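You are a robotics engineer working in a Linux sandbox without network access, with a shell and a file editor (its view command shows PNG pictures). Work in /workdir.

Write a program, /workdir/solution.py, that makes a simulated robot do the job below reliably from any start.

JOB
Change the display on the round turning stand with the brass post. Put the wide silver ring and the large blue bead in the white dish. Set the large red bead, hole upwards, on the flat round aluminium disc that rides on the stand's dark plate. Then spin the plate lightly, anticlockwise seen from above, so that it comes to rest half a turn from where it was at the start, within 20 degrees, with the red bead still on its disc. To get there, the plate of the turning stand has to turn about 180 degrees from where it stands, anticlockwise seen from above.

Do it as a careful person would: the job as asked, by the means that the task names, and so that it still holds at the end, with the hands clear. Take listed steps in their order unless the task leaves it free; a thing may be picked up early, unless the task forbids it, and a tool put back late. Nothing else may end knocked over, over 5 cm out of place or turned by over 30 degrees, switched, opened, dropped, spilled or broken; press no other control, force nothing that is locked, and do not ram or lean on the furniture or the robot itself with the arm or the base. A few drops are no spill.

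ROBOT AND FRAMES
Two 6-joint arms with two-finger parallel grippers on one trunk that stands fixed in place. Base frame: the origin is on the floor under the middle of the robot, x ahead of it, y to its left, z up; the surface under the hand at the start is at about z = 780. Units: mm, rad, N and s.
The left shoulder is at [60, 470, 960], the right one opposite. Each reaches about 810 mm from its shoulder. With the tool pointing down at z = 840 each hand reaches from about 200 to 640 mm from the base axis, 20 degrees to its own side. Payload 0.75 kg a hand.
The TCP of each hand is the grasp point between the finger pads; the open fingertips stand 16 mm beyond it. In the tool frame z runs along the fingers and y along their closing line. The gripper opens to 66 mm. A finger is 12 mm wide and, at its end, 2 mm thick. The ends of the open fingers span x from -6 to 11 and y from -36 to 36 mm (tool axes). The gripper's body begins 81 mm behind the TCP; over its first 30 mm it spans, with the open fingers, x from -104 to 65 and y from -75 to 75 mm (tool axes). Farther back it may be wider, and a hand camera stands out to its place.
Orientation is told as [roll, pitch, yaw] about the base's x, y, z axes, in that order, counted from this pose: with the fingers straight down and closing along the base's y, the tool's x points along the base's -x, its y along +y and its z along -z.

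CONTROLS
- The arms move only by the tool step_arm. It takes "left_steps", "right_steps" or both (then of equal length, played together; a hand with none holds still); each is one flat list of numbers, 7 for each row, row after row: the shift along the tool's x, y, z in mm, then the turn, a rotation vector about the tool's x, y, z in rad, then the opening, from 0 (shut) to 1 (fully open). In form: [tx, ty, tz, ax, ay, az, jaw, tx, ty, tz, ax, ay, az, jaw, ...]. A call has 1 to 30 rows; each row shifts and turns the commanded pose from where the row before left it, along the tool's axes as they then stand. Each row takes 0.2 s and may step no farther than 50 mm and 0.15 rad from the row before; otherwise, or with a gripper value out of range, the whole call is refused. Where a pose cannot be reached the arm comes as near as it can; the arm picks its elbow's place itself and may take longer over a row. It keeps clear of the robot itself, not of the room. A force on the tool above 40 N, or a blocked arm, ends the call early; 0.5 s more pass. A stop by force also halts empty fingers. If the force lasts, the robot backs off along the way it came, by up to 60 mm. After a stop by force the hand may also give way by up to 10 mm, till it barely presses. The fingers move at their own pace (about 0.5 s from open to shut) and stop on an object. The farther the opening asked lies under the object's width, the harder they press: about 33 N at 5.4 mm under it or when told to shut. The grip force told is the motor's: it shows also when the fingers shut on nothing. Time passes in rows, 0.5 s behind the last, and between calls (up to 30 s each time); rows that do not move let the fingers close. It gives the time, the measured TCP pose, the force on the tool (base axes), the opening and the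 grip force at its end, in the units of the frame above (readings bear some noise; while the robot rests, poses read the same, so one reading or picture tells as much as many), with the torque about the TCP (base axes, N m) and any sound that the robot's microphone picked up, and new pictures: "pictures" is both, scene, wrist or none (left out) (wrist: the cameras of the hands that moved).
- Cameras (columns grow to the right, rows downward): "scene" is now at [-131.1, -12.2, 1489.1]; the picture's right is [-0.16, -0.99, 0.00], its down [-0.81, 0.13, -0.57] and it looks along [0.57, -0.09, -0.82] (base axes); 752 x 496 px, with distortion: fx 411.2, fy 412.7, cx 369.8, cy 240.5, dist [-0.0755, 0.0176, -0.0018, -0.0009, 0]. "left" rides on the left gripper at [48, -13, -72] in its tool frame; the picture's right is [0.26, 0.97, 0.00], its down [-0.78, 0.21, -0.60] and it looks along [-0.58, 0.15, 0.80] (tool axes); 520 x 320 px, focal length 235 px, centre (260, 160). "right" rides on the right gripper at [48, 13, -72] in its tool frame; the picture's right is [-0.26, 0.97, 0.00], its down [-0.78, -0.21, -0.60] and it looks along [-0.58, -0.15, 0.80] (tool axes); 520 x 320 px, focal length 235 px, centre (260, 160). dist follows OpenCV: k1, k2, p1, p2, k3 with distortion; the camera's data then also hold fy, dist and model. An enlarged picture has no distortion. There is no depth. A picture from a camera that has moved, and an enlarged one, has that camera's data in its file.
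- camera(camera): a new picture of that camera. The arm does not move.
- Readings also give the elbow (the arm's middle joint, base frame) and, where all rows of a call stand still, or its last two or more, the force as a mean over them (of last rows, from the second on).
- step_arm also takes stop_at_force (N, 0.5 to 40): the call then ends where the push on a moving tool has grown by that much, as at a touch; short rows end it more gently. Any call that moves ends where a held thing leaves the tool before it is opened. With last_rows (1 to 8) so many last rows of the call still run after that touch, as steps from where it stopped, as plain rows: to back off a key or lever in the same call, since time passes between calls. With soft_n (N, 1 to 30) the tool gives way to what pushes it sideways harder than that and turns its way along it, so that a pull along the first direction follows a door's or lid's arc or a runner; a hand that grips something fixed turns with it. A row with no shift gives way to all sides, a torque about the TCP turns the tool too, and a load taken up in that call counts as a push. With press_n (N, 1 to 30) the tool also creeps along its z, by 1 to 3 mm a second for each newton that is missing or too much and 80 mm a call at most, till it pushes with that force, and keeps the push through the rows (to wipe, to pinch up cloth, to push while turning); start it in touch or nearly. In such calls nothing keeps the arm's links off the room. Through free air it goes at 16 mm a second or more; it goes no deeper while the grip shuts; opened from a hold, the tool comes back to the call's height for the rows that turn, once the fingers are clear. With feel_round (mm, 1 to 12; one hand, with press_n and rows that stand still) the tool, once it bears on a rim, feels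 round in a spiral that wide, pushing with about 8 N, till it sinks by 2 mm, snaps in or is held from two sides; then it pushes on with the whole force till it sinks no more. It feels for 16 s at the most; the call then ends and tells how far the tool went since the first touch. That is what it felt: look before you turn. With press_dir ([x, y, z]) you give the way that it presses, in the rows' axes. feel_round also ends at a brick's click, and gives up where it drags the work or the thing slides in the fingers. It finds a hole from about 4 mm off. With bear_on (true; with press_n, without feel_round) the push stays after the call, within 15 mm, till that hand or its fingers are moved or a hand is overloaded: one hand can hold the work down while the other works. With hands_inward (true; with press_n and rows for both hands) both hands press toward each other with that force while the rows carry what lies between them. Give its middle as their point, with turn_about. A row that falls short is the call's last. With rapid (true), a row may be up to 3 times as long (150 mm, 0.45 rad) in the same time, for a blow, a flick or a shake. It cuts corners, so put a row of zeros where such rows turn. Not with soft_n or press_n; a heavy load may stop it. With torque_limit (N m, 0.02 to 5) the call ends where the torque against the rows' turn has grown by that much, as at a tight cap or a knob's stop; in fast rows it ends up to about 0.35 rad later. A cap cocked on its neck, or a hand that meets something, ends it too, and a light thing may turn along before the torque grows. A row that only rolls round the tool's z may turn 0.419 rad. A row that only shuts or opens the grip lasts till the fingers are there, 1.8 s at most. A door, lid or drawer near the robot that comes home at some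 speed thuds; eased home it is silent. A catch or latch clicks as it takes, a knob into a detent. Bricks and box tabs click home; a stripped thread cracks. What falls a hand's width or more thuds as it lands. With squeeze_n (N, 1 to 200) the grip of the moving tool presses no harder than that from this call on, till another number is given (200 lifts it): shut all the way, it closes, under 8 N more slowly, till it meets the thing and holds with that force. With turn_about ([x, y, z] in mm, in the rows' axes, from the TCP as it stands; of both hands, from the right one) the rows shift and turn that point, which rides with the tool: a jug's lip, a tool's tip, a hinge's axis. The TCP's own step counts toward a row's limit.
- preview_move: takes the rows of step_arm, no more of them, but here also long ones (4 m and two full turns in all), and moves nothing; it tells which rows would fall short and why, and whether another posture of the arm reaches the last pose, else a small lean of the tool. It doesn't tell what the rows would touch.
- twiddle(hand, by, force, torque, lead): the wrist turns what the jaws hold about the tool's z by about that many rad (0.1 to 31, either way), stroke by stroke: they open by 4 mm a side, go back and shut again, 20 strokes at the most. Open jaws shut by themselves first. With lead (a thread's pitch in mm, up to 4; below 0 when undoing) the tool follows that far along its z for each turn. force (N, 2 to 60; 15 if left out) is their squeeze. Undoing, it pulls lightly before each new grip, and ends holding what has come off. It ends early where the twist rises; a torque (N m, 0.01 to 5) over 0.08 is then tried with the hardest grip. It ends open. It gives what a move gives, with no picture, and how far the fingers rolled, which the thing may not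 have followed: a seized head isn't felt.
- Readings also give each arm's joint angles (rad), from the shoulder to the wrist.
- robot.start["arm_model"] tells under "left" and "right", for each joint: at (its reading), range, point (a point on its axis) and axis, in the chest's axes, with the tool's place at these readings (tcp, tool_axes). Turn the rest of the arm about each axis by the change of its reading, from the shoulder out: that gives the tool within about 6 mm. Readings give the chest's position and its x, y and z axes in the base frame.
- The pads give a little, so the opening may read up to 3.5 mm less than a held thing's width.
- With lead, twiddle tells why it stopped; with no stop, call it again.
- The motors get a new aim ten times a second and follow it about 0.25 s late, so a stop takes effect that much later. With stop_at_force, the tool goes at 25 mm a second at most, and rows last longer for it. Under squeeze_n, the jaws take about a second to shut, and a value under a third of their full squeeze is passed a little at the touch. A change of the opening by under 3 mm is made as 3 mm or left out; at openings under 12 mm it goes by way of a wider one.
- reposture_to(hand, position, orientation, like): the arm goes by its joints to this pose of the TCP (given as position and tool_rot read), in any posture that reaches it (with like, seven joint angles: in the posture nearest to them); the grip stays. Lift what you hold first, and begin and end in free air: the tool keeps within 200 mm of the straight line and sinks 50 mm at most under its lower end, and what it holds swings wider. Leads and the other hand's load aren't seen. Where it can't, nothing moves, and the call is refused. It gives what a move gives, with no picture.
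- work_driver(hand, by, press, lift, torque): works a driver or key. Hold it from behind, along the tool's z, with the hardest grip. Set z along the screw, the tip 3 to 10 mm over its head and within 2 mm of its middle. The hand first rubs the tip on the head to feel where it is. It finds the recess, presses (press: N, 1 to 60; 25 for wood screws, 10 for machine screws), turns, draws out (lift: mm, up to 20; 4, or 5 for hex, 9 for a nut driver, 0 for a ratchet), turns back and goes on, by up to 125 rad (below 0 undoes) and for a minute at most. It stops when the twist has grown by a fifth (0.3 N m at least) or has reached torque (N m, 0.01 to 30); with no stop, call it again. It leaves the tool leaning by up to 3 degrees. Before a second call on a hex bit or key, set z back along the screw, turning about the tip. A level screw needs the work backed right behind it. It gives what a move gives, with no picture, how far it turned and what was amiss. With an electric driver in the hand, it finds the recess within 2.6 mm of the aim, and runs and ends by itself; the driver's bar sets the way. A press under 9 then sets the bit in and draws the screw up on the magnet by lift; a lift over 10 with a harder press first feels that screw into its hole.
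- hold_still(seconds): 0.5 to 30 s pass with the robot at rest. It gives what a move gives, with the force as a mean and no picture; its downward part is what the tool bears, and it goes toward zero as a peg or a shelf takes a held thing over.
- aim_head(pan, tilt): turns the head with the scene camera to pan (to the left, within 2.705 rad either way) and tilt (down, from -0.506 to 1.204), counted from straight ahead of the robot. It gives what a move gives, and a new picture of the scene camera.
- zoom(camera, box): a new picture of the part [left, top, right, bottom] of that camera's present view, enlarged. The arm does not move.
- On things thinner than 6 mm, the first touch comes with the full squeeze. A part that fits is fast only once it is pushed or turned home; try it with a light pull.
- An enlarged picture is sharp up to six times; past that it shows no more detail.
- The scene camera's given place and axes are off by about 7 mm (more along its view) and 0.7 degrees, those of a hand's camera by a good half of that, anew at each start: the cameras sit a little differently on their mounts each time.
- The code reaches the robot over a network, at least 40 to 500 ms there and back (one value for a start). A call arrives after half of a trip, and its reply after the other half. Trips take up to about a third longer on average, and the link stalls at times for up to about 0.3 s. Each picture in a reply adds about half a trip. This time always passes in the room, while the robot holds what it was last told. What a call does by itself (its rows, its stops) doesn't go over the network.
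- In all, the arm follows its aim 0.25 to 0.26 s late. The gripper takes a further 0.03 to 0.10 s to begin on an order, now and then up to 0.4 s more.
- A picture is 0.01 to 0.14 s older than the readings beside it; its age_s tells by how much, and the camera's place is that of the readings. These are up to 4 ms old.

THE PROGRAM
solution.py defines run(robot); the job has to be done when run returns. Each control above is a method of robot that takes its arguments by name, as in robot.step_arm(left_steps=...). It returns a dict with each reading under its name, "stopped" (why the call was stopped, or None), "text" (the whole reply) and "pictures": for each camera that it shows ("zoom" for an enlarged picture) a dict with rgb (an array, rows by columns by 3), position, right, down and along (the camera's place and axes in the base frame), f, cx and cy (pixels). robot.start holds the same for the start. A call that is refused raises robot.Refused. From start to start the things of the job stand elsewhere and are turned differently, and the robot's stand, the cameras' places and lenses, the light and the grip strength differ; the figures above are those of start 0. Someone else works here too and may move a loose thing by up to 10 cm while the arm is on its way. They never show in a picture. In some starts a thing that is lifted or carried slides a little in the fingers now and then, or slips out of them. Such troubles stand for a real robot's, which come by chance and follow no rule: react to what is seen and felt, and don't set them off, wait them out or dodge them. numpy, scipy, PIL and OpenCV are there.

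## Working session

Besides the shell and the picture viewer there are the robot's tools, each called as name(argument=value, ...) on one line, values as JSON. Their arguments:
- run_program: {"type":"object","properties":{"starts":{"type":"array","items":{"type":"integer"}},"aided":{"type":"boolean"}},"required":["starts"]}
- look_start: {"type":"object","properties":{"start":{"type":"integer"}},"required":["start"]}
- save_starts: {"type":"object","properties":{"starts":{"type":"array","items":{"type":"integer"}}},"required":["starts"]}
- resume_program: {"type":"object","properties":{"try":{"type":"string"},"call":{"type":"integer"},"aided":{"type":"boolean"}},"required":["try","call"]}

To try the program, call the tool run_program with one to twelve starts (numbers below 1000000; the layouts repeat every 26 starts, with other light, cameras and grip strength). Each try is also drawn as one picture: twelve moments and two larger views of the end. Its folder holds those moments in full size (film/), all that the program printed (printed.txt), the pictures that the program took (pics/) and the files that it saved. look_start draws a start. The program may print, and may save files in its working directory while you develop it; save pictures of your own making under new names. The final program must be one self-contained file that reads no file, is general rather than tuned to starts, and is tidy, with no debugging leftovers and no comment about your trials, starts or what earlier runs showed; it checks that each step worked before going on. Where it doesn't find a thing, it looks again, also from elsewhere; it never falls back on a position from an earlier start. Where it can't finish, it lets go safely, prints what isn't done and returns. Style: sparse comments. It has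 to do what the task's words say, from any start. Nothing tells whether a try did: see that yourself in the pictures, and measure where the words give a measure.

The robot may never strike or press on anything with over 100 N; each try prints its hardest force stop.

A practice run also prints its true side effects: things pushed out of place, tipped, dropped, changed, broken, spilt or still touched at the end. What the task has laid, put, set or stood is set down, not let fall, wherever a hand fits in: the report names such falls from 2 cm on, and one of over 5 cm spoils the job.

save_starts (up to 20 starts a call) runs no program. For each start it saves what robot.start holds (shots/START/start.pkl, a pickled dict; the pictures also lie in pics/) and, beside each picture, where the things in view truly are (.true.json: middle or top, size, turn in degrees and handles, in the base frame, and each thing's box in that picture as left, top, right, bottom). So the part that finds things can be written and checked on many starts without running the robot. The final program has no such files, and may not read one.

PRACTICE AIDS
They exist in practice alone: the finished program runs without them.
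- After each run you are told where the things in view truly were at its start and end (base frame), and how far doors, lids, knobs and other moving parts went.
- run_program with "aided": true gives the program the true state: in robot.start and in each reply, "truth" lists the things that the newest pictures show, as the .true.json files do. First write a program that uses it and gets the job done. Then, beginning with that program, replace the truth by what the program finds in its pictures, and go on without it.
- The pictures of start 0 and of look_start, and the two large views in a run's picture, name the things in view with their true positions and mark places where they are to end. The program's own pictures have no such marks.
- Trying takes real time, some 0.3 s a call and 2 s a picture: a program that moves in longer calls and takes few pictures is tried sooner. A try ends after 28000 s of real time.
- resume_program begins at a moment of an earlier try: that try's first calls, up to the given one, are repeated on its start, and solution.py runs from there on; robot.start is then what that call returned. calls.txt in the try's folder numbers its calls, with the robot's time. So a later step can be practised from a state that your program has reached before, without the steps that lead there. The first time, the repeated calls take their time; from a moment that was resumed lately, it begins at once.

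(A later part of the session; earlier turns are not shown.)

View /workdir/runs/026_start208/film.png

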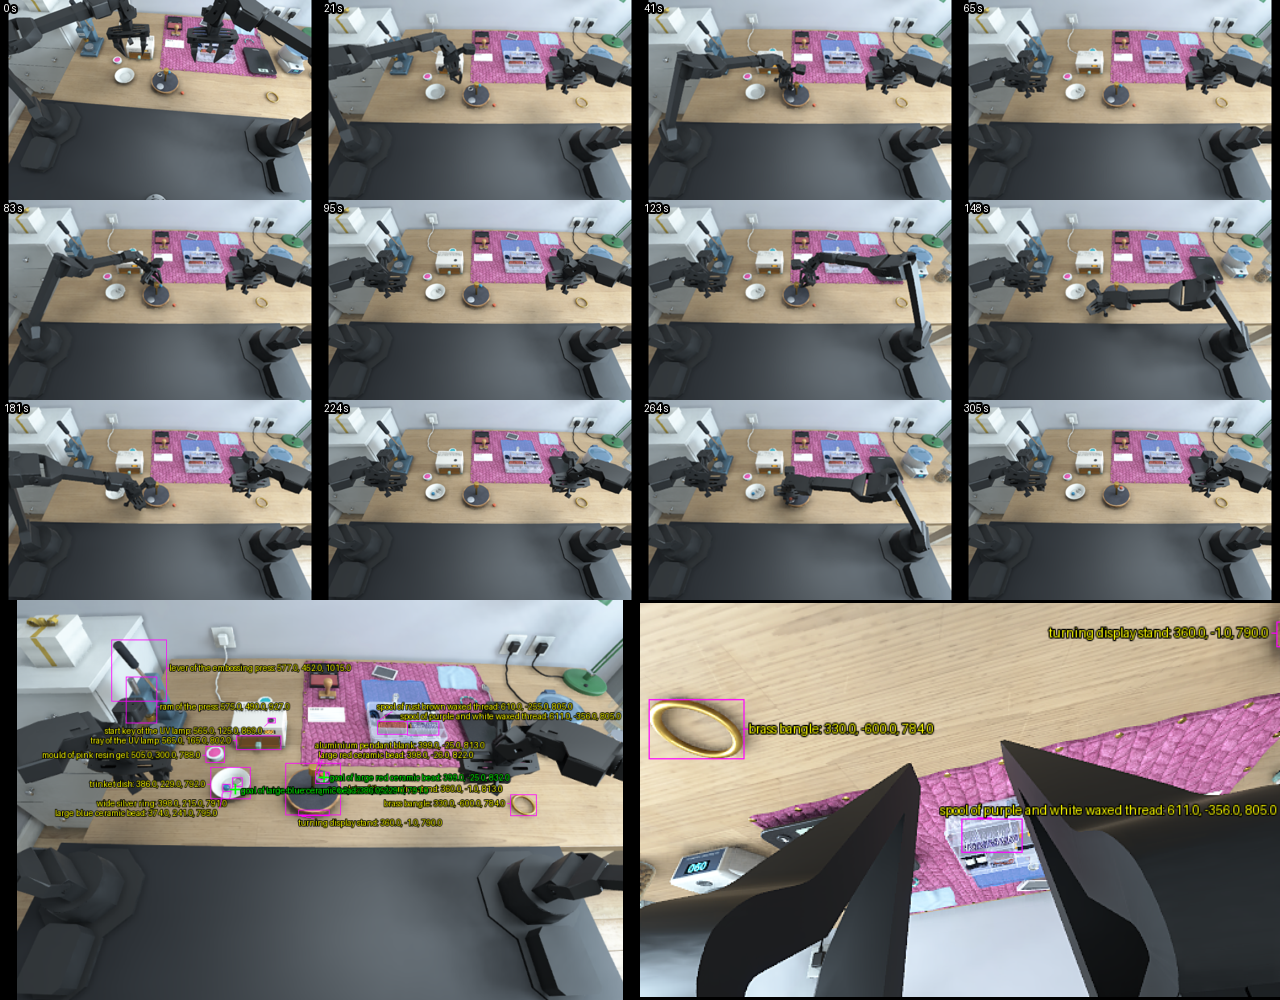

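```bash
cd /workdir && cat mont.py; ls runs/026_start208/pics/*.png | xargs -n1 basename | tr '\n' ' '; for s in 200 201 202 203 204 205 206 207 208 209; do ls runs/026_start$s/pics/*zoom.png | tail -2 | tr '\n' ' '; done
```

```text
import sys,cv2,numpy as np
out,cols,w=sys.argv[1],int(sys.argv[2]),int(sys.argv[3]); ims=[]
for f in sys.argv[4:]:
    im=cv2.imread(f); h=int(w*0.64); s=min(w/im.shape[1],h/im.shape[0]); im=cv2.resize(im,None,fx=s,fy=s,interpolation=cv2.INTER_AREA if s<1 else cv2.INTER_CUBIC)
    c=np.zeros((h,w,3),np.uint8); c[:im.shape[0],:im.shape[1]]=im[:h,:w]; cv2.putText(c,f.split('/')[-1],(4,14),0,0.5,(0,255,255),1); ims.append(c)
while len(ims)%cols: ims.append(np.zeros_like(ims[0]))
cv2.imwrite(out,np.vstack([np.hstack(ims[i:i+cols]) for i in range(0,len(ims),cols)]))
000_left.png 000_right.png 000_scene.png 006_scene.png 007_zoom.png 008_zoom.png 011_zoom.png 014_left.png 018_left.png 022_left.png 025_left.png 029_left.png 041_left.png 046_left.png 061_scene.png 062_zoom.png 063_zoom.png 068_left.png 071_left.png 077_left.png 084_scene.png 085_zoom.png 086_zoom.png 089_zoom.png 092_right.png 096_right.png 100_right.png 103_right.png 107_right.png 118_right.png 128_right.png 142_scene.png 143_zoom.png 144_zoom.png 147_left.png 151_left.png 154_left.png 158_left.png 167_left.png 179_left.png 188_left.png 201_scene.png 202_zoom.png 203_zoom.png 206_right.png 209_right.png 217_right.png 226_right.png 229_right.png 248_scene.png 249_zoom.png 250_zoom.png 253_left.png 256_left.png 272_scene.png 273_zoom.png 274_zoom.png runs/026_start200/pics/263_zoom.png runs/026_start200/pics/267_zoom.png runs/026_start201/pics/267_zoom.png runs/026_start201/pics/268_zoom.png runs/026_start202/pics/200_zoom.png runs/026_start202/pics/204_zoom.png runs/026_start203/pics/251_zoom.png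 runs/026_start203/pics/252_zoom.png runs/026_start204/pics/265_zoom.png runs/026_start204/pics/266_zoom.png runs/026_start205/pics/267_zoom.png runs/026_start205/pics/268_zoom.png runs/026_start206/pics/212_zoom.png runs/026_start206/pics/216_zoom.png runs/026_start207/pics/270_zoom.png runs/026_start207/pics/274_zoom.png runs/026_start208/pics/273_zoom.png runs/026_start208/pics/274_zoom.png runs/026_start209/pics/259_zoom.png runs/026_start209/pics/260_zoom.png 
```

```bash
cd /workdir && p=runs/026_start208/pics; python mont.py /tmp/m.png 3 520 $p/062_zoom.png $p/068_left.png $p/071_left.png $p/077_left.png $p/085_zoom.png $p/273_zoom.png
```

```text
(no output)
```

View /tmp/m.png

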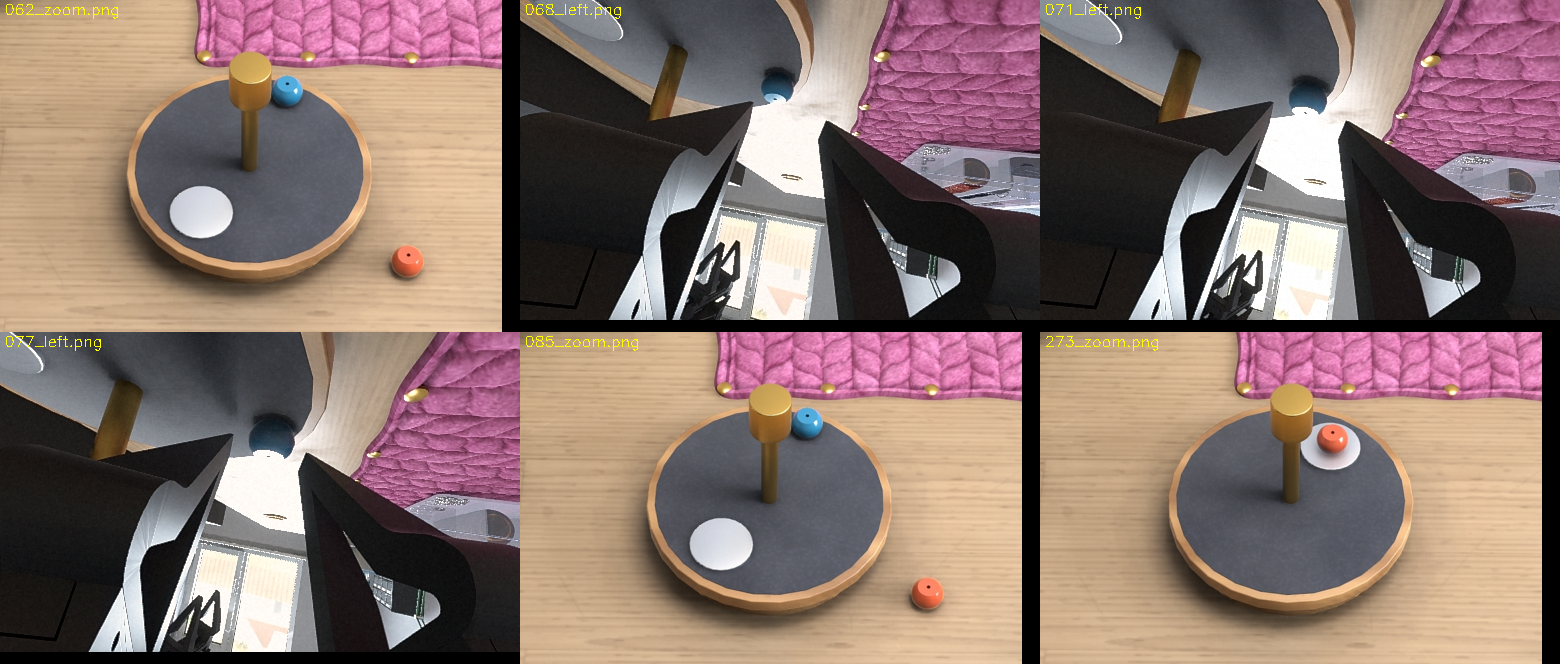

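run_program(starts=[210,211,212,213,214,215,216,217])

```text
start 210: the program ran to its end; ended at 265 s after 190 calls; force stops 0; side effects: none; picture: runs/027_start210/film.png
truly, at the start (base frame, mm): wide silver ring middle [366.0, 56.0, 815.0], turned -77.0 degrees; trinket dish middle [269.0, 201.0, 792.0], turned 170.0 degrees; large red ceramic bead middle [341.0, -156.0, 787.0], turned -161.0 degrees; aluminium pendant blank middle [316.0, -21.0, 813.0], turned -114.0 degrees; plate of the turning stand middle [360.0, 0.0, 813.0], turned to 0.0 degrees (shut 0.0, open 360.0); turning display stand middle [360.0, 0.0, 790.0], turned -90.0 degrees; start key of the UV lamp middle [565.0, 125.0, 869.0], slid to -0.0 (shut 0.0, open 2.0); tray of the UV lamp middle [565.0, 165.0, 802.0], slid to 0.0 (shut 0.0, open 92.0); UV resin lamp middle [595.0, 165.0, 824.0], turned -90.0 degrees; mould of pink resin gel middle [505.0, 300.0, 788.0], turned -90.0 degrees
truly, at the end (base frame, mm): wide silver ring middle [278.0, 190.0, 791.0], turned -61.0 degrees; trinket dish middle [269.0, 199.0, 792.0], turned 170.0 degrees; large blue ceramic bead middle [260.0, 209.0, 795.0], turned 170.0 degrees; large red ceramic bead middle [399.0, 20.0, 822.0], turned 26.0 degrees; aluminium pendant blank middle [402.0, 23.0, 813.0], turned 70.0 degrees; plate of the turning stand middle [360.0, 0.0, 813.0], turned to 182.5 degrees (shut 0.0, open 360.0); mould of pink resin gel middle [505.0, 300.0, 788.0], turned -90.0 degrees; lever of the embossing press middle [577.0, 452.0, 1015.0], turned to -0.0 degrees (shut 0.0, open 76.0); brass bangle middle [330.0, -600.0, 784.0], turned -90.0 degrees; ram of the press middle [575.0, 490.0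, 927.0], slid to -0.0 (shut 0.0, open 40.0); spool of purple and white waxed thread middle [611.0, -356.0, 805.0], turned -90.0 degrees; start key of the UV lamp middle [565.0, 125.0, 869.0], slid to -0.0 (shut 0.0, open 2.0); turning display stand middle [360.0, 0.0, 790.0], turned -90.0 degrees; tray of the UV lamp middle [565.0, 165.0, 802.0], slid to 0.0 (shut 0.0, open 92.0); spool of rust brown waxed thread middle [610.0, -255.0, 805.0], turned -90.0 degrees; UV resin lamp middle [595.0, 165.0, 824.0], turned -90.0 degrees
truly, parts that move: plate of the turning stand turns from 0 (shut) to 360 (open) degrees: 0 at the start, -7 to 182.5 on the way, 182.5 at the end; start key of the UV lamp slides from 0 (shut) to 2 (open) mm: -0 at the start, -0 to -0 on the way, -0 at the end; tray of the UV lamp slides from 0 (shut) to 92 (open) mm: 0 at the start, 0 to 0 on the way, 0 at the end; lever of the embossing press turns from 0 (shut) to 76 (open) degrees: -0 at the start, -0 to -0 on the way, -0 at the end; ram of the press slides from 0 (shut) to 40 (open) mm: -0 at the start, -0 to -0 on the way, -0 at the end
Done; the plate turned 183 degrees.

start 211: the program ran to its end; ended at 215 s after 176 calls; force stops 0; side effects: none; picture: runs/027_start211/film.png
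truly, at the start (base frame, mm): wide silver ring middle [388.0, -38.0, 815.0], turned -44.0 degrees; trinket dish middle [265.0, 103.0, 792.0], turned 73.0 degrees; large blue ceramic bead middle [391.0, -83.0, 819.0], turned -67.0 degrees; large red ceramic bead middle [309.0, -235.0, 787.0], turned -67.0 degrees; aluminium pendant blank middle [318.0, -50.0, 813.0], turned -90.0 degrees; plate of the turning stand middle [360.0, -50.0, 813.0], turned to -0.0 degrees (shut 0.0, open 360.0); start key of the UV lamp middle [565.0, 75.0, 869.0], slid to -0.0 (shut 0.0, open 2.0); turning display stand middle [360.0, -50.0, 790.0], turned -90.0 degrees; tray of the UV lamp middle [565.0, 115.0, 802.0], slid to 0.0 (shut 0.0, open 92.0); UV resin lamp middle [595.0, 115.0, 824.0], turned -90.0 degrees; mould of pink resin gel middle [505.0, 250.0, 788.0], turned -90.0 degrees; lever of the embossing press middle [577.0, 402.0, 1015.0], turned to -0.0 degrees (shut 0.0, open 76.0); spool of rust brown waxed thread middle [610.0, -305.0, 805.0], turned -90.0 degrees; ram of the press middle [575.0, 440.0, 927.0], slid to -0.0 (shut 0.0, open 40.0); spool of purple and white waxed thread middle [611.0, -406.0, 805.0], turned -90.0 degrees
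truly, at the end (base frame, mm): wide silver ring middle [265.0, 82.0, 791.0], turned -42.0 degrees; trinket dish middle [265.0, 101.0, 792.0], turned 73.0 degrees; large blue ceramic bead middle [281.0, 115.0, 795.0], turned -75.0 degrees; large red ceramic bead middle [401.0, -54.0, 822.0], turned 74.0 degrees; aluminium pendant blank middle [402.0, -55.0, 813.0], turned 84.0 degrees; plate of the turning stand middle [360.0, -50.0, 813.0], turned to 173.4 degrees (shut 0.0, open 360.0); mould of pink resin gel middle [505.0, 250.0, 788.0], turned -90.0 degrees; lever of the embossing press middle [577.0, 402.0, 1015.0], turned to -0.0 degrees (shut 0.0, open 76.0); ram of the press middle [575.0, 440.0, 927.0], slid to -0.0 (shut 0.0, open 40.0); silver flower link middle [559.0, -252.0, 789.0], turned -114.0 degrees; turning display stand middle [360.0, -50.0, 790.0], turned -90.0 degrees; brass bangle middle [330.0, -650.0, 784.0], turned -90.0 degrees; spool of rust brown waxed thread middle [610.0, -305.0, 805.0], turned -90.0 degrees; spool of purple and white waxed thread middle [611.0, -406.0, 805.0], turned -90.0 degrees; bead box middle [630.0, -350.0, 805.0], turned -90.0 degrees; tray of the UV lamp middle [565.0, 115.0, 802.0], slid to 0.0 (shut 0.0, open 92.0)
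truly, parts that move: plate of the turning stand turns from 0 (shut) to 360 (open) degrees: -0 at the start, -11.4 to 173.4 on the way, 173.4 at the end; start key of the UV lamp slides from 0 (shut) to 2 (open) mm: -0 at the start, -0 to -0 on the way, -0 at the end; tray of the UV lamp slides from 0 (shut) to 92 (open) mm: 0 at the start, 0 to 0 on the way, 0 at the end; lever of the embossing press turns from 0 (shut) to 76 (open) degrees: -0 at the start, -0 to -0 on the way, -0 at the end; ram of the press slides from 0 (shut) to 40 (open) mm: -0 at the start, -0 to -0 on the way, -0 at the end
Done; the plate turned 174 degrees.

start 212: the program ran to its end; ended at 290 s after 218 calls; force stops 0; side effects: none; picture: runs/027_start212/film.png
truly, at the start (base frame, mm): wide silver ring middle [380.0, 48.0, 815.0], turned -46.0 degrees; trinket dish middle [277.0, 213.0, 792.0], turned -117.0 degrees; large blue ceramic bead middle [381.0, -58.0, 819.0], turned 49.0 degrees; large red ceramic bead middle [299.0, -211.0, 787.0], turned 98.0 degrees; aluminium pendant blank middle [317.0, -21.0, 813.0], turned 40.0 degrees; plate of the turning stand middle [360.0, 0.0, 813.0], turned to -0.0 degrees (shut 0.0, open 360.0); turning display stand middle [360.0, 0.0, 790.0], turned -90.0 degrees; silver flower link middle [559.0, -202.0, 789.0], turned -114.0 degrees; silver flower link middle [558.0, -215.0, 787.0], turned -48.0 degrees; start key of the UV lamp middle [565.0, 125.0, 869.0], slid to -0.0 (shut 0.0, open 2.0); spool of rust brown waxed thread middle [610.0, -255.0, 805.0], turned -90.0 degrees; tray of the UV lamp middle [565.0, 165.0, 802.0], slid to 0.0 (shut 0.0, open 92.0); UV resin lamp middle [595.0, 165.0,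 824.0], turned -90.0 degrees; bead box middle [630.0, -300.0, 805.0], turned -90.0 degrees; mould of pink resin gel middle [505.0, 300.0, 788.0], turned -90.0 degrees; spool of black waxed thread middle [651.0, -278.0, 804.0], turned -90.0 degrees
truly, at the end (base frame, mm): wide silver ring middle [288.0, 200.0, 791.0], turned -6.0 degrees; trinket dish middle [278.0, 213.0, 792.0], turned -116.0 degrees; large blue ceramic bead middle [267.0, 224.0, 795.0], turned 36.0 degrees; large red ceramic bead middle [402.0, 19.0, 822.0], turned -92.0 degrees; aluminium pendant blank middle [404.0, 20.0, 813.0], turned -141.0 degrees; plate of the turning stand middle [360.0, -1.0, 813.0], turned to 178.5 degrees (shut 0.0, open 360.0); mould of pink resin gel middle [505.0, 300.0, 788.0], turned -90.0 degrees; lever of the embossing press middle [577.0, 452.0, 1015.0], turned to -0.0 degrees (shut 0.0, open 76.0); brass bangle middle [330.0, -600.0, 784.0], turned -90.0 degrees; ram of the press middle [575.0, 490.0, 927.0], slid to -0.0 (shut 0.0, open 40.0); start key of the UV lamp middle [565.0, 125.0, 869.0], slid to -0.0 (shut 0.0, open 2.0); tray of the UV lamp middle [565.0, 165.0, 802.0], slid to 0.0 (shut 0.0, open 92.0); spool of purple and white waxed thread middle [611.0, -356.0, 805.0], turned -90.0 degrees; UV resin lamp middle [595.0, 165.0, 824.0], turned -90.0 degrees; turning display stand middle [360.0, -1.0, 790.0], turned -90.0 degrees; spool of rust brown waxed thread middle [610.0, -255.0, 805.0], turned -90.0 degrees
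truly, parts that move: plate of the turning stand turns from 0 (shut) to 360 (open) degrees: -0 at the start, -8.8 to 178.5 on the way, 178.5 at the end; start key of the UV lamp slides from 0 (shut) to 2 (open) mm: -0 at the start, -0 to -0 on the way, -0 at the end; tray of the UV lamp slides from 0 (shut) to 92 (open) mm: 0 at the start, 0 to 0 on the way, 0 at the end; lever of the embossing press turns from 0 (shut) to 76 (open) degrees: -0 at the start, -0 to -0 on the way, -0 at the end; ram of the press slides from 0 (shut) to 40 (open) mm: -0 at the start, -0 to -0 on the way, -0 at the end
Done; the plate turned 178 degrees.

start 213: the program ran to its end; ended at 219 s after 200 calls; force stops 0; side effects: none; picture: runs/027_start213/film.png
truly, at the start (base frame, mm): wide silver ring middle [393.0, -56.0, 815.0], turned -172.0 degrees; trinket dish middle [324.0, 72.0, 792.0], turned 21.0 degrees; large blue ceramic bead middle [382.0, -153.0, 819.0], turned 120.0 degrees; large red ceramic bead middle [269.0, -172.0, 787.0], turned -118.0 degrees; aluminium pendant blank middle [310.0, -96.0, 813.0], turned -43.0 degrees; plate of the turning stand middle [360.0, -100.0, 813.0], turned to -0.0 degrees (shut 0.0, open 360.0); start key of the UV lamp middle [565.0, 25.0, 869.0], slid to -0.0 (shut 0.0, open 2.0); turning display stand middle [360.0, -100.0, 790.0], turned -90.0 degrees; tray of the UV lamp middle [565.0, 65.0, 802.0], slid to 0.0 (shut 0.0, open 92.0); UV resin lamp middle [595.0, 65.0, 824.0], turned -90.0 degrees; mould of pink resin gel middle [505.0, 200.0, 788.0], turned -90.0 degrees; silver flower link middle [559.0, -302.0, 789.0], turned -114.0 degrees; silver flower link middle [558.0, -315.0, 787.0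], turned -48.0 degrees; lever of the embossing press middle [577.0, 352.0, 1015.0], turned to -0.0 degrees (shut 0.0, open 76.0); spool of rust brown waxed thread middle [610.0, -355.0, 805.0], turned -90.0 degrees; ram of the press middle [575.0, 390.0, 927.0], slid to -0.0 (shut 0.0, open 40.0)
truly, at the end (base frame, mm): wide silver ring middle [335.0, 80.0, 791.0], turned -53.0 degrees; trinket dish middle [324.0, 72.0, 792.0], turned 21.0 degrees; large blue ceramic bead middle [314.0, 59.0, 795.0], turned 129.0 degrees; large red ceramic bead middle [406.0, -107.0, 822.0], turned 21.0 degrees; aluminium pendant blank middle [410.0, -105.0, 813.0], turned 136.0 degrees; plate of the turning stand middle [360.0, -100.0, 813.0], turned to 178.6 degrees (shut 0.0, open 360.0); lever of the embossing press middle [577.0, 352.0, 1015.0], turned to -0.0 degrees (shut 0.0, open 76.0); ram of the press middle [575.0, 390.0, 927.0], slid to -0.0 (shut 0.0, open 40.0); turning display stand middle [360.0, -100.0, 790.0], turned -90.0 degrees; mould of pink resin gel middle [505.0, 200.0, 788.0], turned -90.0 degrees; silver flower link middle [559.0, -302.0, 789.0], turned -114.0 degrees; spool of rust brown waxed thread middle [610.0, -355.0, 805.0], turned -90.0 degrees; spool of purple and white waxed thread middle [611.0, -456.0, 805.0], turned -90.0 degrees; brass bangle middle [330.0, -700.0, 784.0], turned -90.0 degrees; bead box middle [630.0, -400.0, 805.0], turned -90.0 degrees; spool of black waxed thread middle [651.0, -378.0, 804.0], turned -90.0 degrees
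truly, parts that move: plate of the turning stand turns from 0 (shut) to 360 (open) degrees: -0 at the start, -4.8 to 178.6 on the way, 178.6 at the end; start key of the UV lamp slides from 0 (shut) to 2 (open) mm: -0 at the start, -0 to -0 on the way, -0 at the end; tray of the UV lamp slides from 0 (shut) to 92 (open) mm: 0 at the start, 0 to 0 on the way, 0 at the end; lever of the embossing press turns from 0 (shut) to 76 (open) degrees: -0 at the start, -0 to -0 on the way, -0 at the end; ram of the press slides from 0 (shut) to 40 (open) mm: -0 at the start, -0 to -0 on the way, -0 at the end
Done; the plate turned 178 degrees.

start 214: the program ran to its end; ended at 194 s after 181 calls; force stops 0; side effects: none; picture: runs/027_start214/film.png
truly, at the start (base frame, mm): wide silver ring middle [395.0, 40.0, 815.0], turned 49.0 degrees; trinket dish middle [355.0, 207.0, 792.0], turned 36.0 degrees; large blue ceramic bead middle [360.0, -58.0, 819.0], turned -43.0 degrees; large red ceramic bead middle [232.0, -143.0, 787.0], turned 176.0 degrees; aluminium pendant blank middle [319.0, 29.0, 813.0], turned -75.0 degrees; plate of the turning stand middle [360.0, 0.0, 813.0], turned to -0.0 degrees (shut 0.0, open 360.0); start key of the UV lamp middle [565.0, 125.0, 869.0], slid to -0.0 (shut 0.0, open 2.0); turning display stand middle [360.0, 0.0, 790.0], turned -90.0 degrees; tray of the UV lamp middle [565.0, 165.0, 802.0], slid to 0.0 (shut 0.0, open 92.0); UV resin lamp middle [595.0, 165.0, 824.0], turned -90.0 degrees; mould of pink resin gel middle [505.0, 300.0, 788.0], turned -90.0 degrees; silver flower link middle [559.0, -202.0, 789.0], turned -114.0 degrees; silver flower link middle [558.0, -215.0, 787.0], turned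 -48.0 degrees; lever of the embossing press middle [577.0, 452.0, 1015.0], turned to -0.0 degrees (shut 0.0, open 76.0); spool of rust brown waxed thread middle [610.0, -255.0, 805.0], turned -90.0 degrees; bead box middle [630.0, -300.0, 805.0], turned -90.0 degrees
truly, at the end (base frame, mm): wide silver ring middle [368.0, 193.0, 791.0], turned 103.0 degrees; trinket dish middle [355.0, 207.0, 792.0], turned 36.0 degrees; large blue ceramic bead middle [356.0, 225.0, 795.0], turned 49.0 degrees; large red ceramic bead middle [353.0, -29.0, 822.0], turned 46.0 degrees; aluminium pendant blank middle [358.0, -34.0, 813.0], turned 107.0 degrees; plate of the turning stand middle [361.0, -1.0, 813.0], turned to 181.7 degrees (shut 0.0, open 360.0); mould of pink resin gel middle [505.0, 300.0, 788.0], turned -90.0 degrees; brass bangle middle [330.0, -600.0, 784.0], turned -90.0 degrees; lever of the embossing press middle [577.0, 452.0, 1015.0], turned to -0.0 degrees (shut 0.0, open 76.0); ram of the press middle [575.0, 490.0, 927.0], slid to -0.0 (shut 0.0, open 40.0); silver flower link middle [559.0, -202.0, 789.0], turned -114.0 degrees; spool of purple and white waxed thread middle [611.0, -356.0, 805.0], turned -90.0 degrees; spool of rust brown waxed thread middle [610.0, -255.0, 805.0], turned -90.0 degrees; start key of the UV lamp middle [565.0, 125.0, 869.0], slid to -0.0 (shut 0.0, open 2.0); tray of the UV lamp middle [565.0, 165.0, 802.0], slid to 0.0 (shut 0.0, open 92.0); bead box middle [630.0, -300.0, 805.0], turned -90.0 degrees
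truly, parts that move: plate of the turning stand turns from 0 (shut) to 360 (open) degrees: -0 at the start, -10.7 to 181.7 on the way, 181.7 at the end; start key of the UV lamp slides from 0 (shut) to 2 (open) mm: -0 at the start, -0 to -0 on the way, -0 at the end; tray of the UV lamp slides from 0 (shut) to 92 (open) mm: 0 at the start, 0 to 0 on the way, 0 at the end; lever of the embossing press turns from 0 (shut) to 76 (open) degrees: -0 at the start, -0 to -0 on the way, -0 at the end; ram of the press slides from 0 (shut) to 40 (open) mm: -0 at the start, -0 to -0 on the way, -0 at the end
Done; the plate turned 182 degrees.

start 215: the program ran to its end; ended at 225 s after 183 calls; force stops 0; side effects: none; picture: runs/027_start215/film.png
truly, at the start (base frame, mm): wide silver ring middle [409.0, -50.0, 815.0], turned 13.0 degrees; trinket dish middle [277.0, 130.0, 792.0], turned -54.0 degrees; large blue ceramic bead middle [360.0, -100.0, 819.0], turned 41.0 degrees; large red ceramic bead middle [262.0, -262.0, 787.0], turned -110.0 degrees; aluminium pendant blank middle [318.0, -50.0, 813.0], turned -90.0 degrees; plate of the turning stand middle [360.0, -50.0, 813.0], turned to -0.0 degrees (shut 0.0, open 360.0); turning display stand middle [360.0, -50.0, 790.0], turned -90.0 degrees; silver flower link middle [558.0, -265.0, 787.0], turned -48.0 degrees; silver flower link middle [559.0, -251.0, 789.0], turned -114.0 degrees; spool of rust brown waxed thread middle [610.0, -305.0, 805.0], turned -90.0 degrees; start key of the UV lamp middle [565.0, 75.0, 869.0], slid to -0.0 (shut 0.0, open 2.0); spool of purple and white waxed thread middle [611.0, -406.0, 805.0], turned -90.0 degrees; silver flower link middle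 [572.0, -244.0, 788.0], turned -42.0 degrees; bead box middle [630.0, -350.0, 805.0], turned -90.0 degrees; spool of black waxed thread middle [651.0, -328.0, 804.0], turned -90.0 degrees; banded hank of black cord middle [671.0, -434.0, 809.0], turned -90.0 degrees
truly, at the end (base frame, mm): wide silver ring middle [291.0, 145.0, 791.0], turned -39.0 degrees; trinket dish middle [277.0, 130.0, 792.0], turned -55.0 degrees; large blue ceramic bead middle [281.0, 115.0, 795.0], turned 70.0 degrees; large red ceramic bead middle [398.0, -55.0, 822.0], turned 12.0 degrees; aluminium pendant blank middle [402.0, -53.0, 813.0], turned 85.0 degrees; plate of the turning stand middle [360.0, -50.0, 813.0], turned to 175.8 degrees (shut 0.0, open 360.0); lever of the embossing press middle [577.0, 402.0, 1015.0], turned to -0.0 degrees (shut 0.0, open 76.0); mould of pink resin gel middle [505.0, 250.0, 788.0], turned -90.0 degrees; ram of the press middle [575.0, 440.0, 927.0], slid to -0.0 (shut 0.0, open 40.0); silver flower link middle [559.0, -251.0, 789.0], turned -114.0 degrees; turning display stand middle [360.0, -50.0, 790.0], turned -90.0 degrees; brass bangle middle [330.0, -650.0, 784.0], turned -90.0 degrees; spool of rust brown waxed thread middle [610.0, -305.0, 805.0], turned -90.0 degrees; spool of purple and white waxed thread middle [611.0, -406.0, 805.0], turned -90.0 degrees; bead box middle [630.0, -350.0, 805.0], turned -90.0 degrees; tray of the UV lamp middle [565.0, 115.0, 802.0], slid to 0.0 (shut 0.0, open 92.0)
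truly, parts that move: plate of the turning stand turns from 0 (shut) to 360 (open) degrees: -0 at the start, -0.8 to 175.8 on the way, 175.8 at the end; start key of the UV lamp slides from 0 (shut) to 2 (open) mm: -0 at the start, -0 to -0 on the way, -0 at the end; lever of the embossing press turns from 0 (shut) to 76 (open) degrees: -0 at the start, -0 to -0 on the way, -0 at the end; ram of the press slides from 0 (shut) to 40 (open) mm: -0 at the start, -0 to -0 on the way, -0 at the end; tray of the UV lamp slides from 0 (shut) to 92 (open) mm: 0 at the start, 0 to 0 on the way, 0 at the end
Done; the plate turned 176 degrees.

start 216: the program ran to its end; ended at 324 s after 267 calls; force stops 0; side effects: none; picture: runs/027_start216/film.png
truly, at the start (base frame, mm): wide silver ring middle [388.0, -17.0, 815.0], turned -112.0 degrees; trinket dish middle [365.0, 125.0, 792.0], turned -1.0 degrees; large blue ceramic bead middle [385.0, -101.0, 819.0], turned 42.0 degrees; large red ceramic bead middle [365.0, -275.0, 787.0], turned -95.0 degrees; aluminium pendant blank middle [314.0, -37.0, 813.0], turned -47.0 degrees; plate of the turning stand middle [360.0, -50.0, 813.0], turned to -0.0 degrees (shut 0.0, open 360.0); turning display stand middle [360.0, -50.0, 790.0], turned -90.0 degrees; start key of the UV lamp middle [565.0, 75.0, 869.0], slid to -0.0 (shut 0.0, open 2.0); tray of the UV lamp middle [565.0, 115.0, 802.0], slid to 0.0 (shut 0.0, open 92.0); UV resin lamp middle [595.0, 115.0, 824.0], turned -90.0 degrees; mould of pink resin gel middle [505.0, 250.0, 788.0], turned -90.0 degrees; spool of purple and white waxed thread middle [611.0, -406.0, 805.0], turned -90.0 degrees; spool of rust brown waxed thread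 middle [610.0, -305.0, 805.0], turned -90.0 degrees; bead box middle [630.0, -350.0, 805.0], turned -90.0 degrees; spool of black waxed thread middle [651.0, -328.0, 804.0], turned -90.0 degrees; banded hank of black cord middle [671.0, -434.0, 809.0], turned -90.0 degrees
truly, at the end (base frame, mm): wide silver ring middle [379.0, 112.0, 791.0], turned -67.0 degrees; trinket dish middle [365.0, 125.0, 792.0], turned -1.0 degrees; large blue ceramic bead middle [354.0, 135.0, 795.0], turned 2.0 degrees; large red ceramic bead middle [403.0, -62.0, 822.0], turned 51.0 degrees; aluminium pendant blank middle [406.0, -62.0, 813.0], turned 136.0 degrees; plate of the turning stand middle [360.0, -51.0, 813.0], turned to 181.4 degrees (shut 0.0, open 360.0); mould of pink resin gel middle [505.0, 250.0, 788.0], turned -90.0 degrees; lever of the embossing press middle [577.0, 402.0, 1015.0], turned to -0.0 degrees (shut 0.0, open 76.0); ram of the press middle [575.0, 440.0, 927.0], slid to -0.0 (shut 0.0, open 40.0); turning display stand middle [360.0, -51.0, 790.0], turned -90.0 degrees; brass bangle middle [330.0, -650.0, 784.0], turned -90.0 degrees; spool of rust brown waxed thread middle [610.0, -305.0, 805.0], turned -90.0 degrees; spool of purple and white waxed thread middle [611.0, -406.0, 805.0], turned -90.0 degrees; bead box middle [630.0, -350.0, 805.0], turned -90.0 degrees; start key of the UV lamp middle [565.0, 75.0, 869.0], slid to -0.0 (shut 0.0, open 2.0); tray of the UV lamp middle [565.0, 115.0, 802.0], slid to 0.0 (shut 0.0, open 92.0)
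truly, parts that move: plate of the turning stand turns from 0 (shut) to 360 (open) degrees: -0 at the start, -16.7 to 181.4 on the way, 181.4 at the end; start key of the UV lamp slides from 0 (shut) to 2 (open) mm: -0 at the start, -0 to -0 on the way, -0 at the end; tray of the UV lamp slides from 0 (shut) to 92 (open) mm: 0 at the start, 0 to 0 on the way, 0 at the end; lever of the embossing press turns from 0 (shut) to 76 (open) degrees: -0 at the start, -0 to -0 on the way, -0 at the end; ram of the press slides from 0 (shut) to 40 (open) mm: -0 at the start, -0 to -0 on the way, -0 at the end
Done; the plate turned 181 degrees.

start 217: the program ran to its end; ended at 272 s after 230 calls; force stops 0; side effects: none; picture: runs/027_start217/film.png
truly, at the start (base frame, mm): wide silver ring middle [363.0, 29.0, 815.0], turned 71.0 degrees; trinket dish middle [386.0, 172.0, 792.0], turned 94.0 degrees; large blue ceramic bead middle [377.0, -56.0, 819.0], turned 44.0 degrees; large red ceramic bead middle [254.0, -192.0, 787.0], turned -72.0 degrees; aluminium pendant blank middle [315.0, 23.0, 813.0], turned 83.0 degrees; plate of the turning stand middle [360.0, 0.0, 813.0], turned to 0.0 degrees (shut 0.0, open 360.0); turning display stand middle [360.0, 0.0, 790.0], turned -90.0 degrees; silver flower link middle [559.0, -202.0, 789.0], turned -114.0 degrees; silver flower link middle [558.0, -215.0, 787.0], turned -48.0 degrees; start key of the UV lamp middle [565.0, 125.0, 869.0], slid to -0.0 (shut 0.0, open 2.0); silver flower link middle [572.0, -194.0, 788.0], turned -42.0 degrees; spool of rust brown waxed thread middle [610.0, -255.0, 805.0], turned -90.0 degrees; tray of the UV lamp middle [565.0, 165.0, 802.0], slid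 to 0.0 (shut 0.0, open 92.0); UV resin lamp middle [595.0, 165.0, 824.0], turned -90.0 degrees; bead box middle [630.0, -300.0, 805.0], turned -90.0 degrees; spool of black waxed thread middle [651.0, -278.0, 804.0], turned -90.0 degrees
truly, at the end (base frame, mm): wide silver ring middle [396.0, 161.0, 791.0], turned 135.0 degrees; trinket dish middle [386.0, 172.0, 792.0], turned 94.0 degrees; large blue ceramic bead middle [375.0, 182.0, 795.0], turned 41.0 degrees; large red ceramic bead middle [401.0, -28.0, 822.0], turned 18.0 degrees; aluminium pendant blank middle [404.0, -24.0, 813.0], turned -97.0 degrees; plate of the turning stand middle [358.0, -2.0, 813.0], turned to 178.8 degrees (shut 0.0, open 360.0); mould of pink resin gel middle [505.0, 300.0, 788.0], turned -90.0 degrees; lever of the embossing press middle [577.0, 452.0, 1015.0], turned to -0.0 degrees (shut 0.0, open 76.0); brass bangle middle [330.0, -600.0, 784.0], turned -90.0 degrees; ram of the press middle [575.0, 490.0, 927.0], slid to -0.0 (shut 0.0, open 40.0); spool of purple and white waxed thread middle [611.0, -356.0, 805.0], turned -90.0 degrees; start key of the UV lamp middle [565.0, 125.0, 869.0], slid to -0.0 (shut 0.0, open 2.0); tray of the UV lamp middle [565.0, 165.0, 802.0], slid to 0.0 (shut 0.0, open 92.0); spool of rust brown waxed thread middle [610.0, -255.0, 805.0], turned -90.0 degrees; UV resin lamp middle [595.0, 165.0, 824.0], turned -90.0 degrees; turning display stand middle [358.0, -2.0, 790.0], turned -89.0 degrees
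truly, parts that move: plate of the turning stand turns from 0 (shut) to 360 (open) degrees: 0 at the start, -3.8 to 178.8 on the way, 178.8 at the end; start key of the UV lamp slides from 0 (shut) to 2 (open) mm: -0 at the start, -0 to -0 on the way, -0 at the end; tray of the UV lamp slides from 0 (shut) to 92 (open) mm: 0 at the start, 0 to 0 on the way, 0 at the end; lever of the embossing press turns from 0 (shut) to 76 (open) degrees: -0 at the start, -0 to -0 on the way, -0 at the end; ram of the press slides from 0 (shut) to 40 (open) mm: -0 at the start, -0 to -0 on the way, -0 at the end
Done; the plate turned 180 degrees.
```

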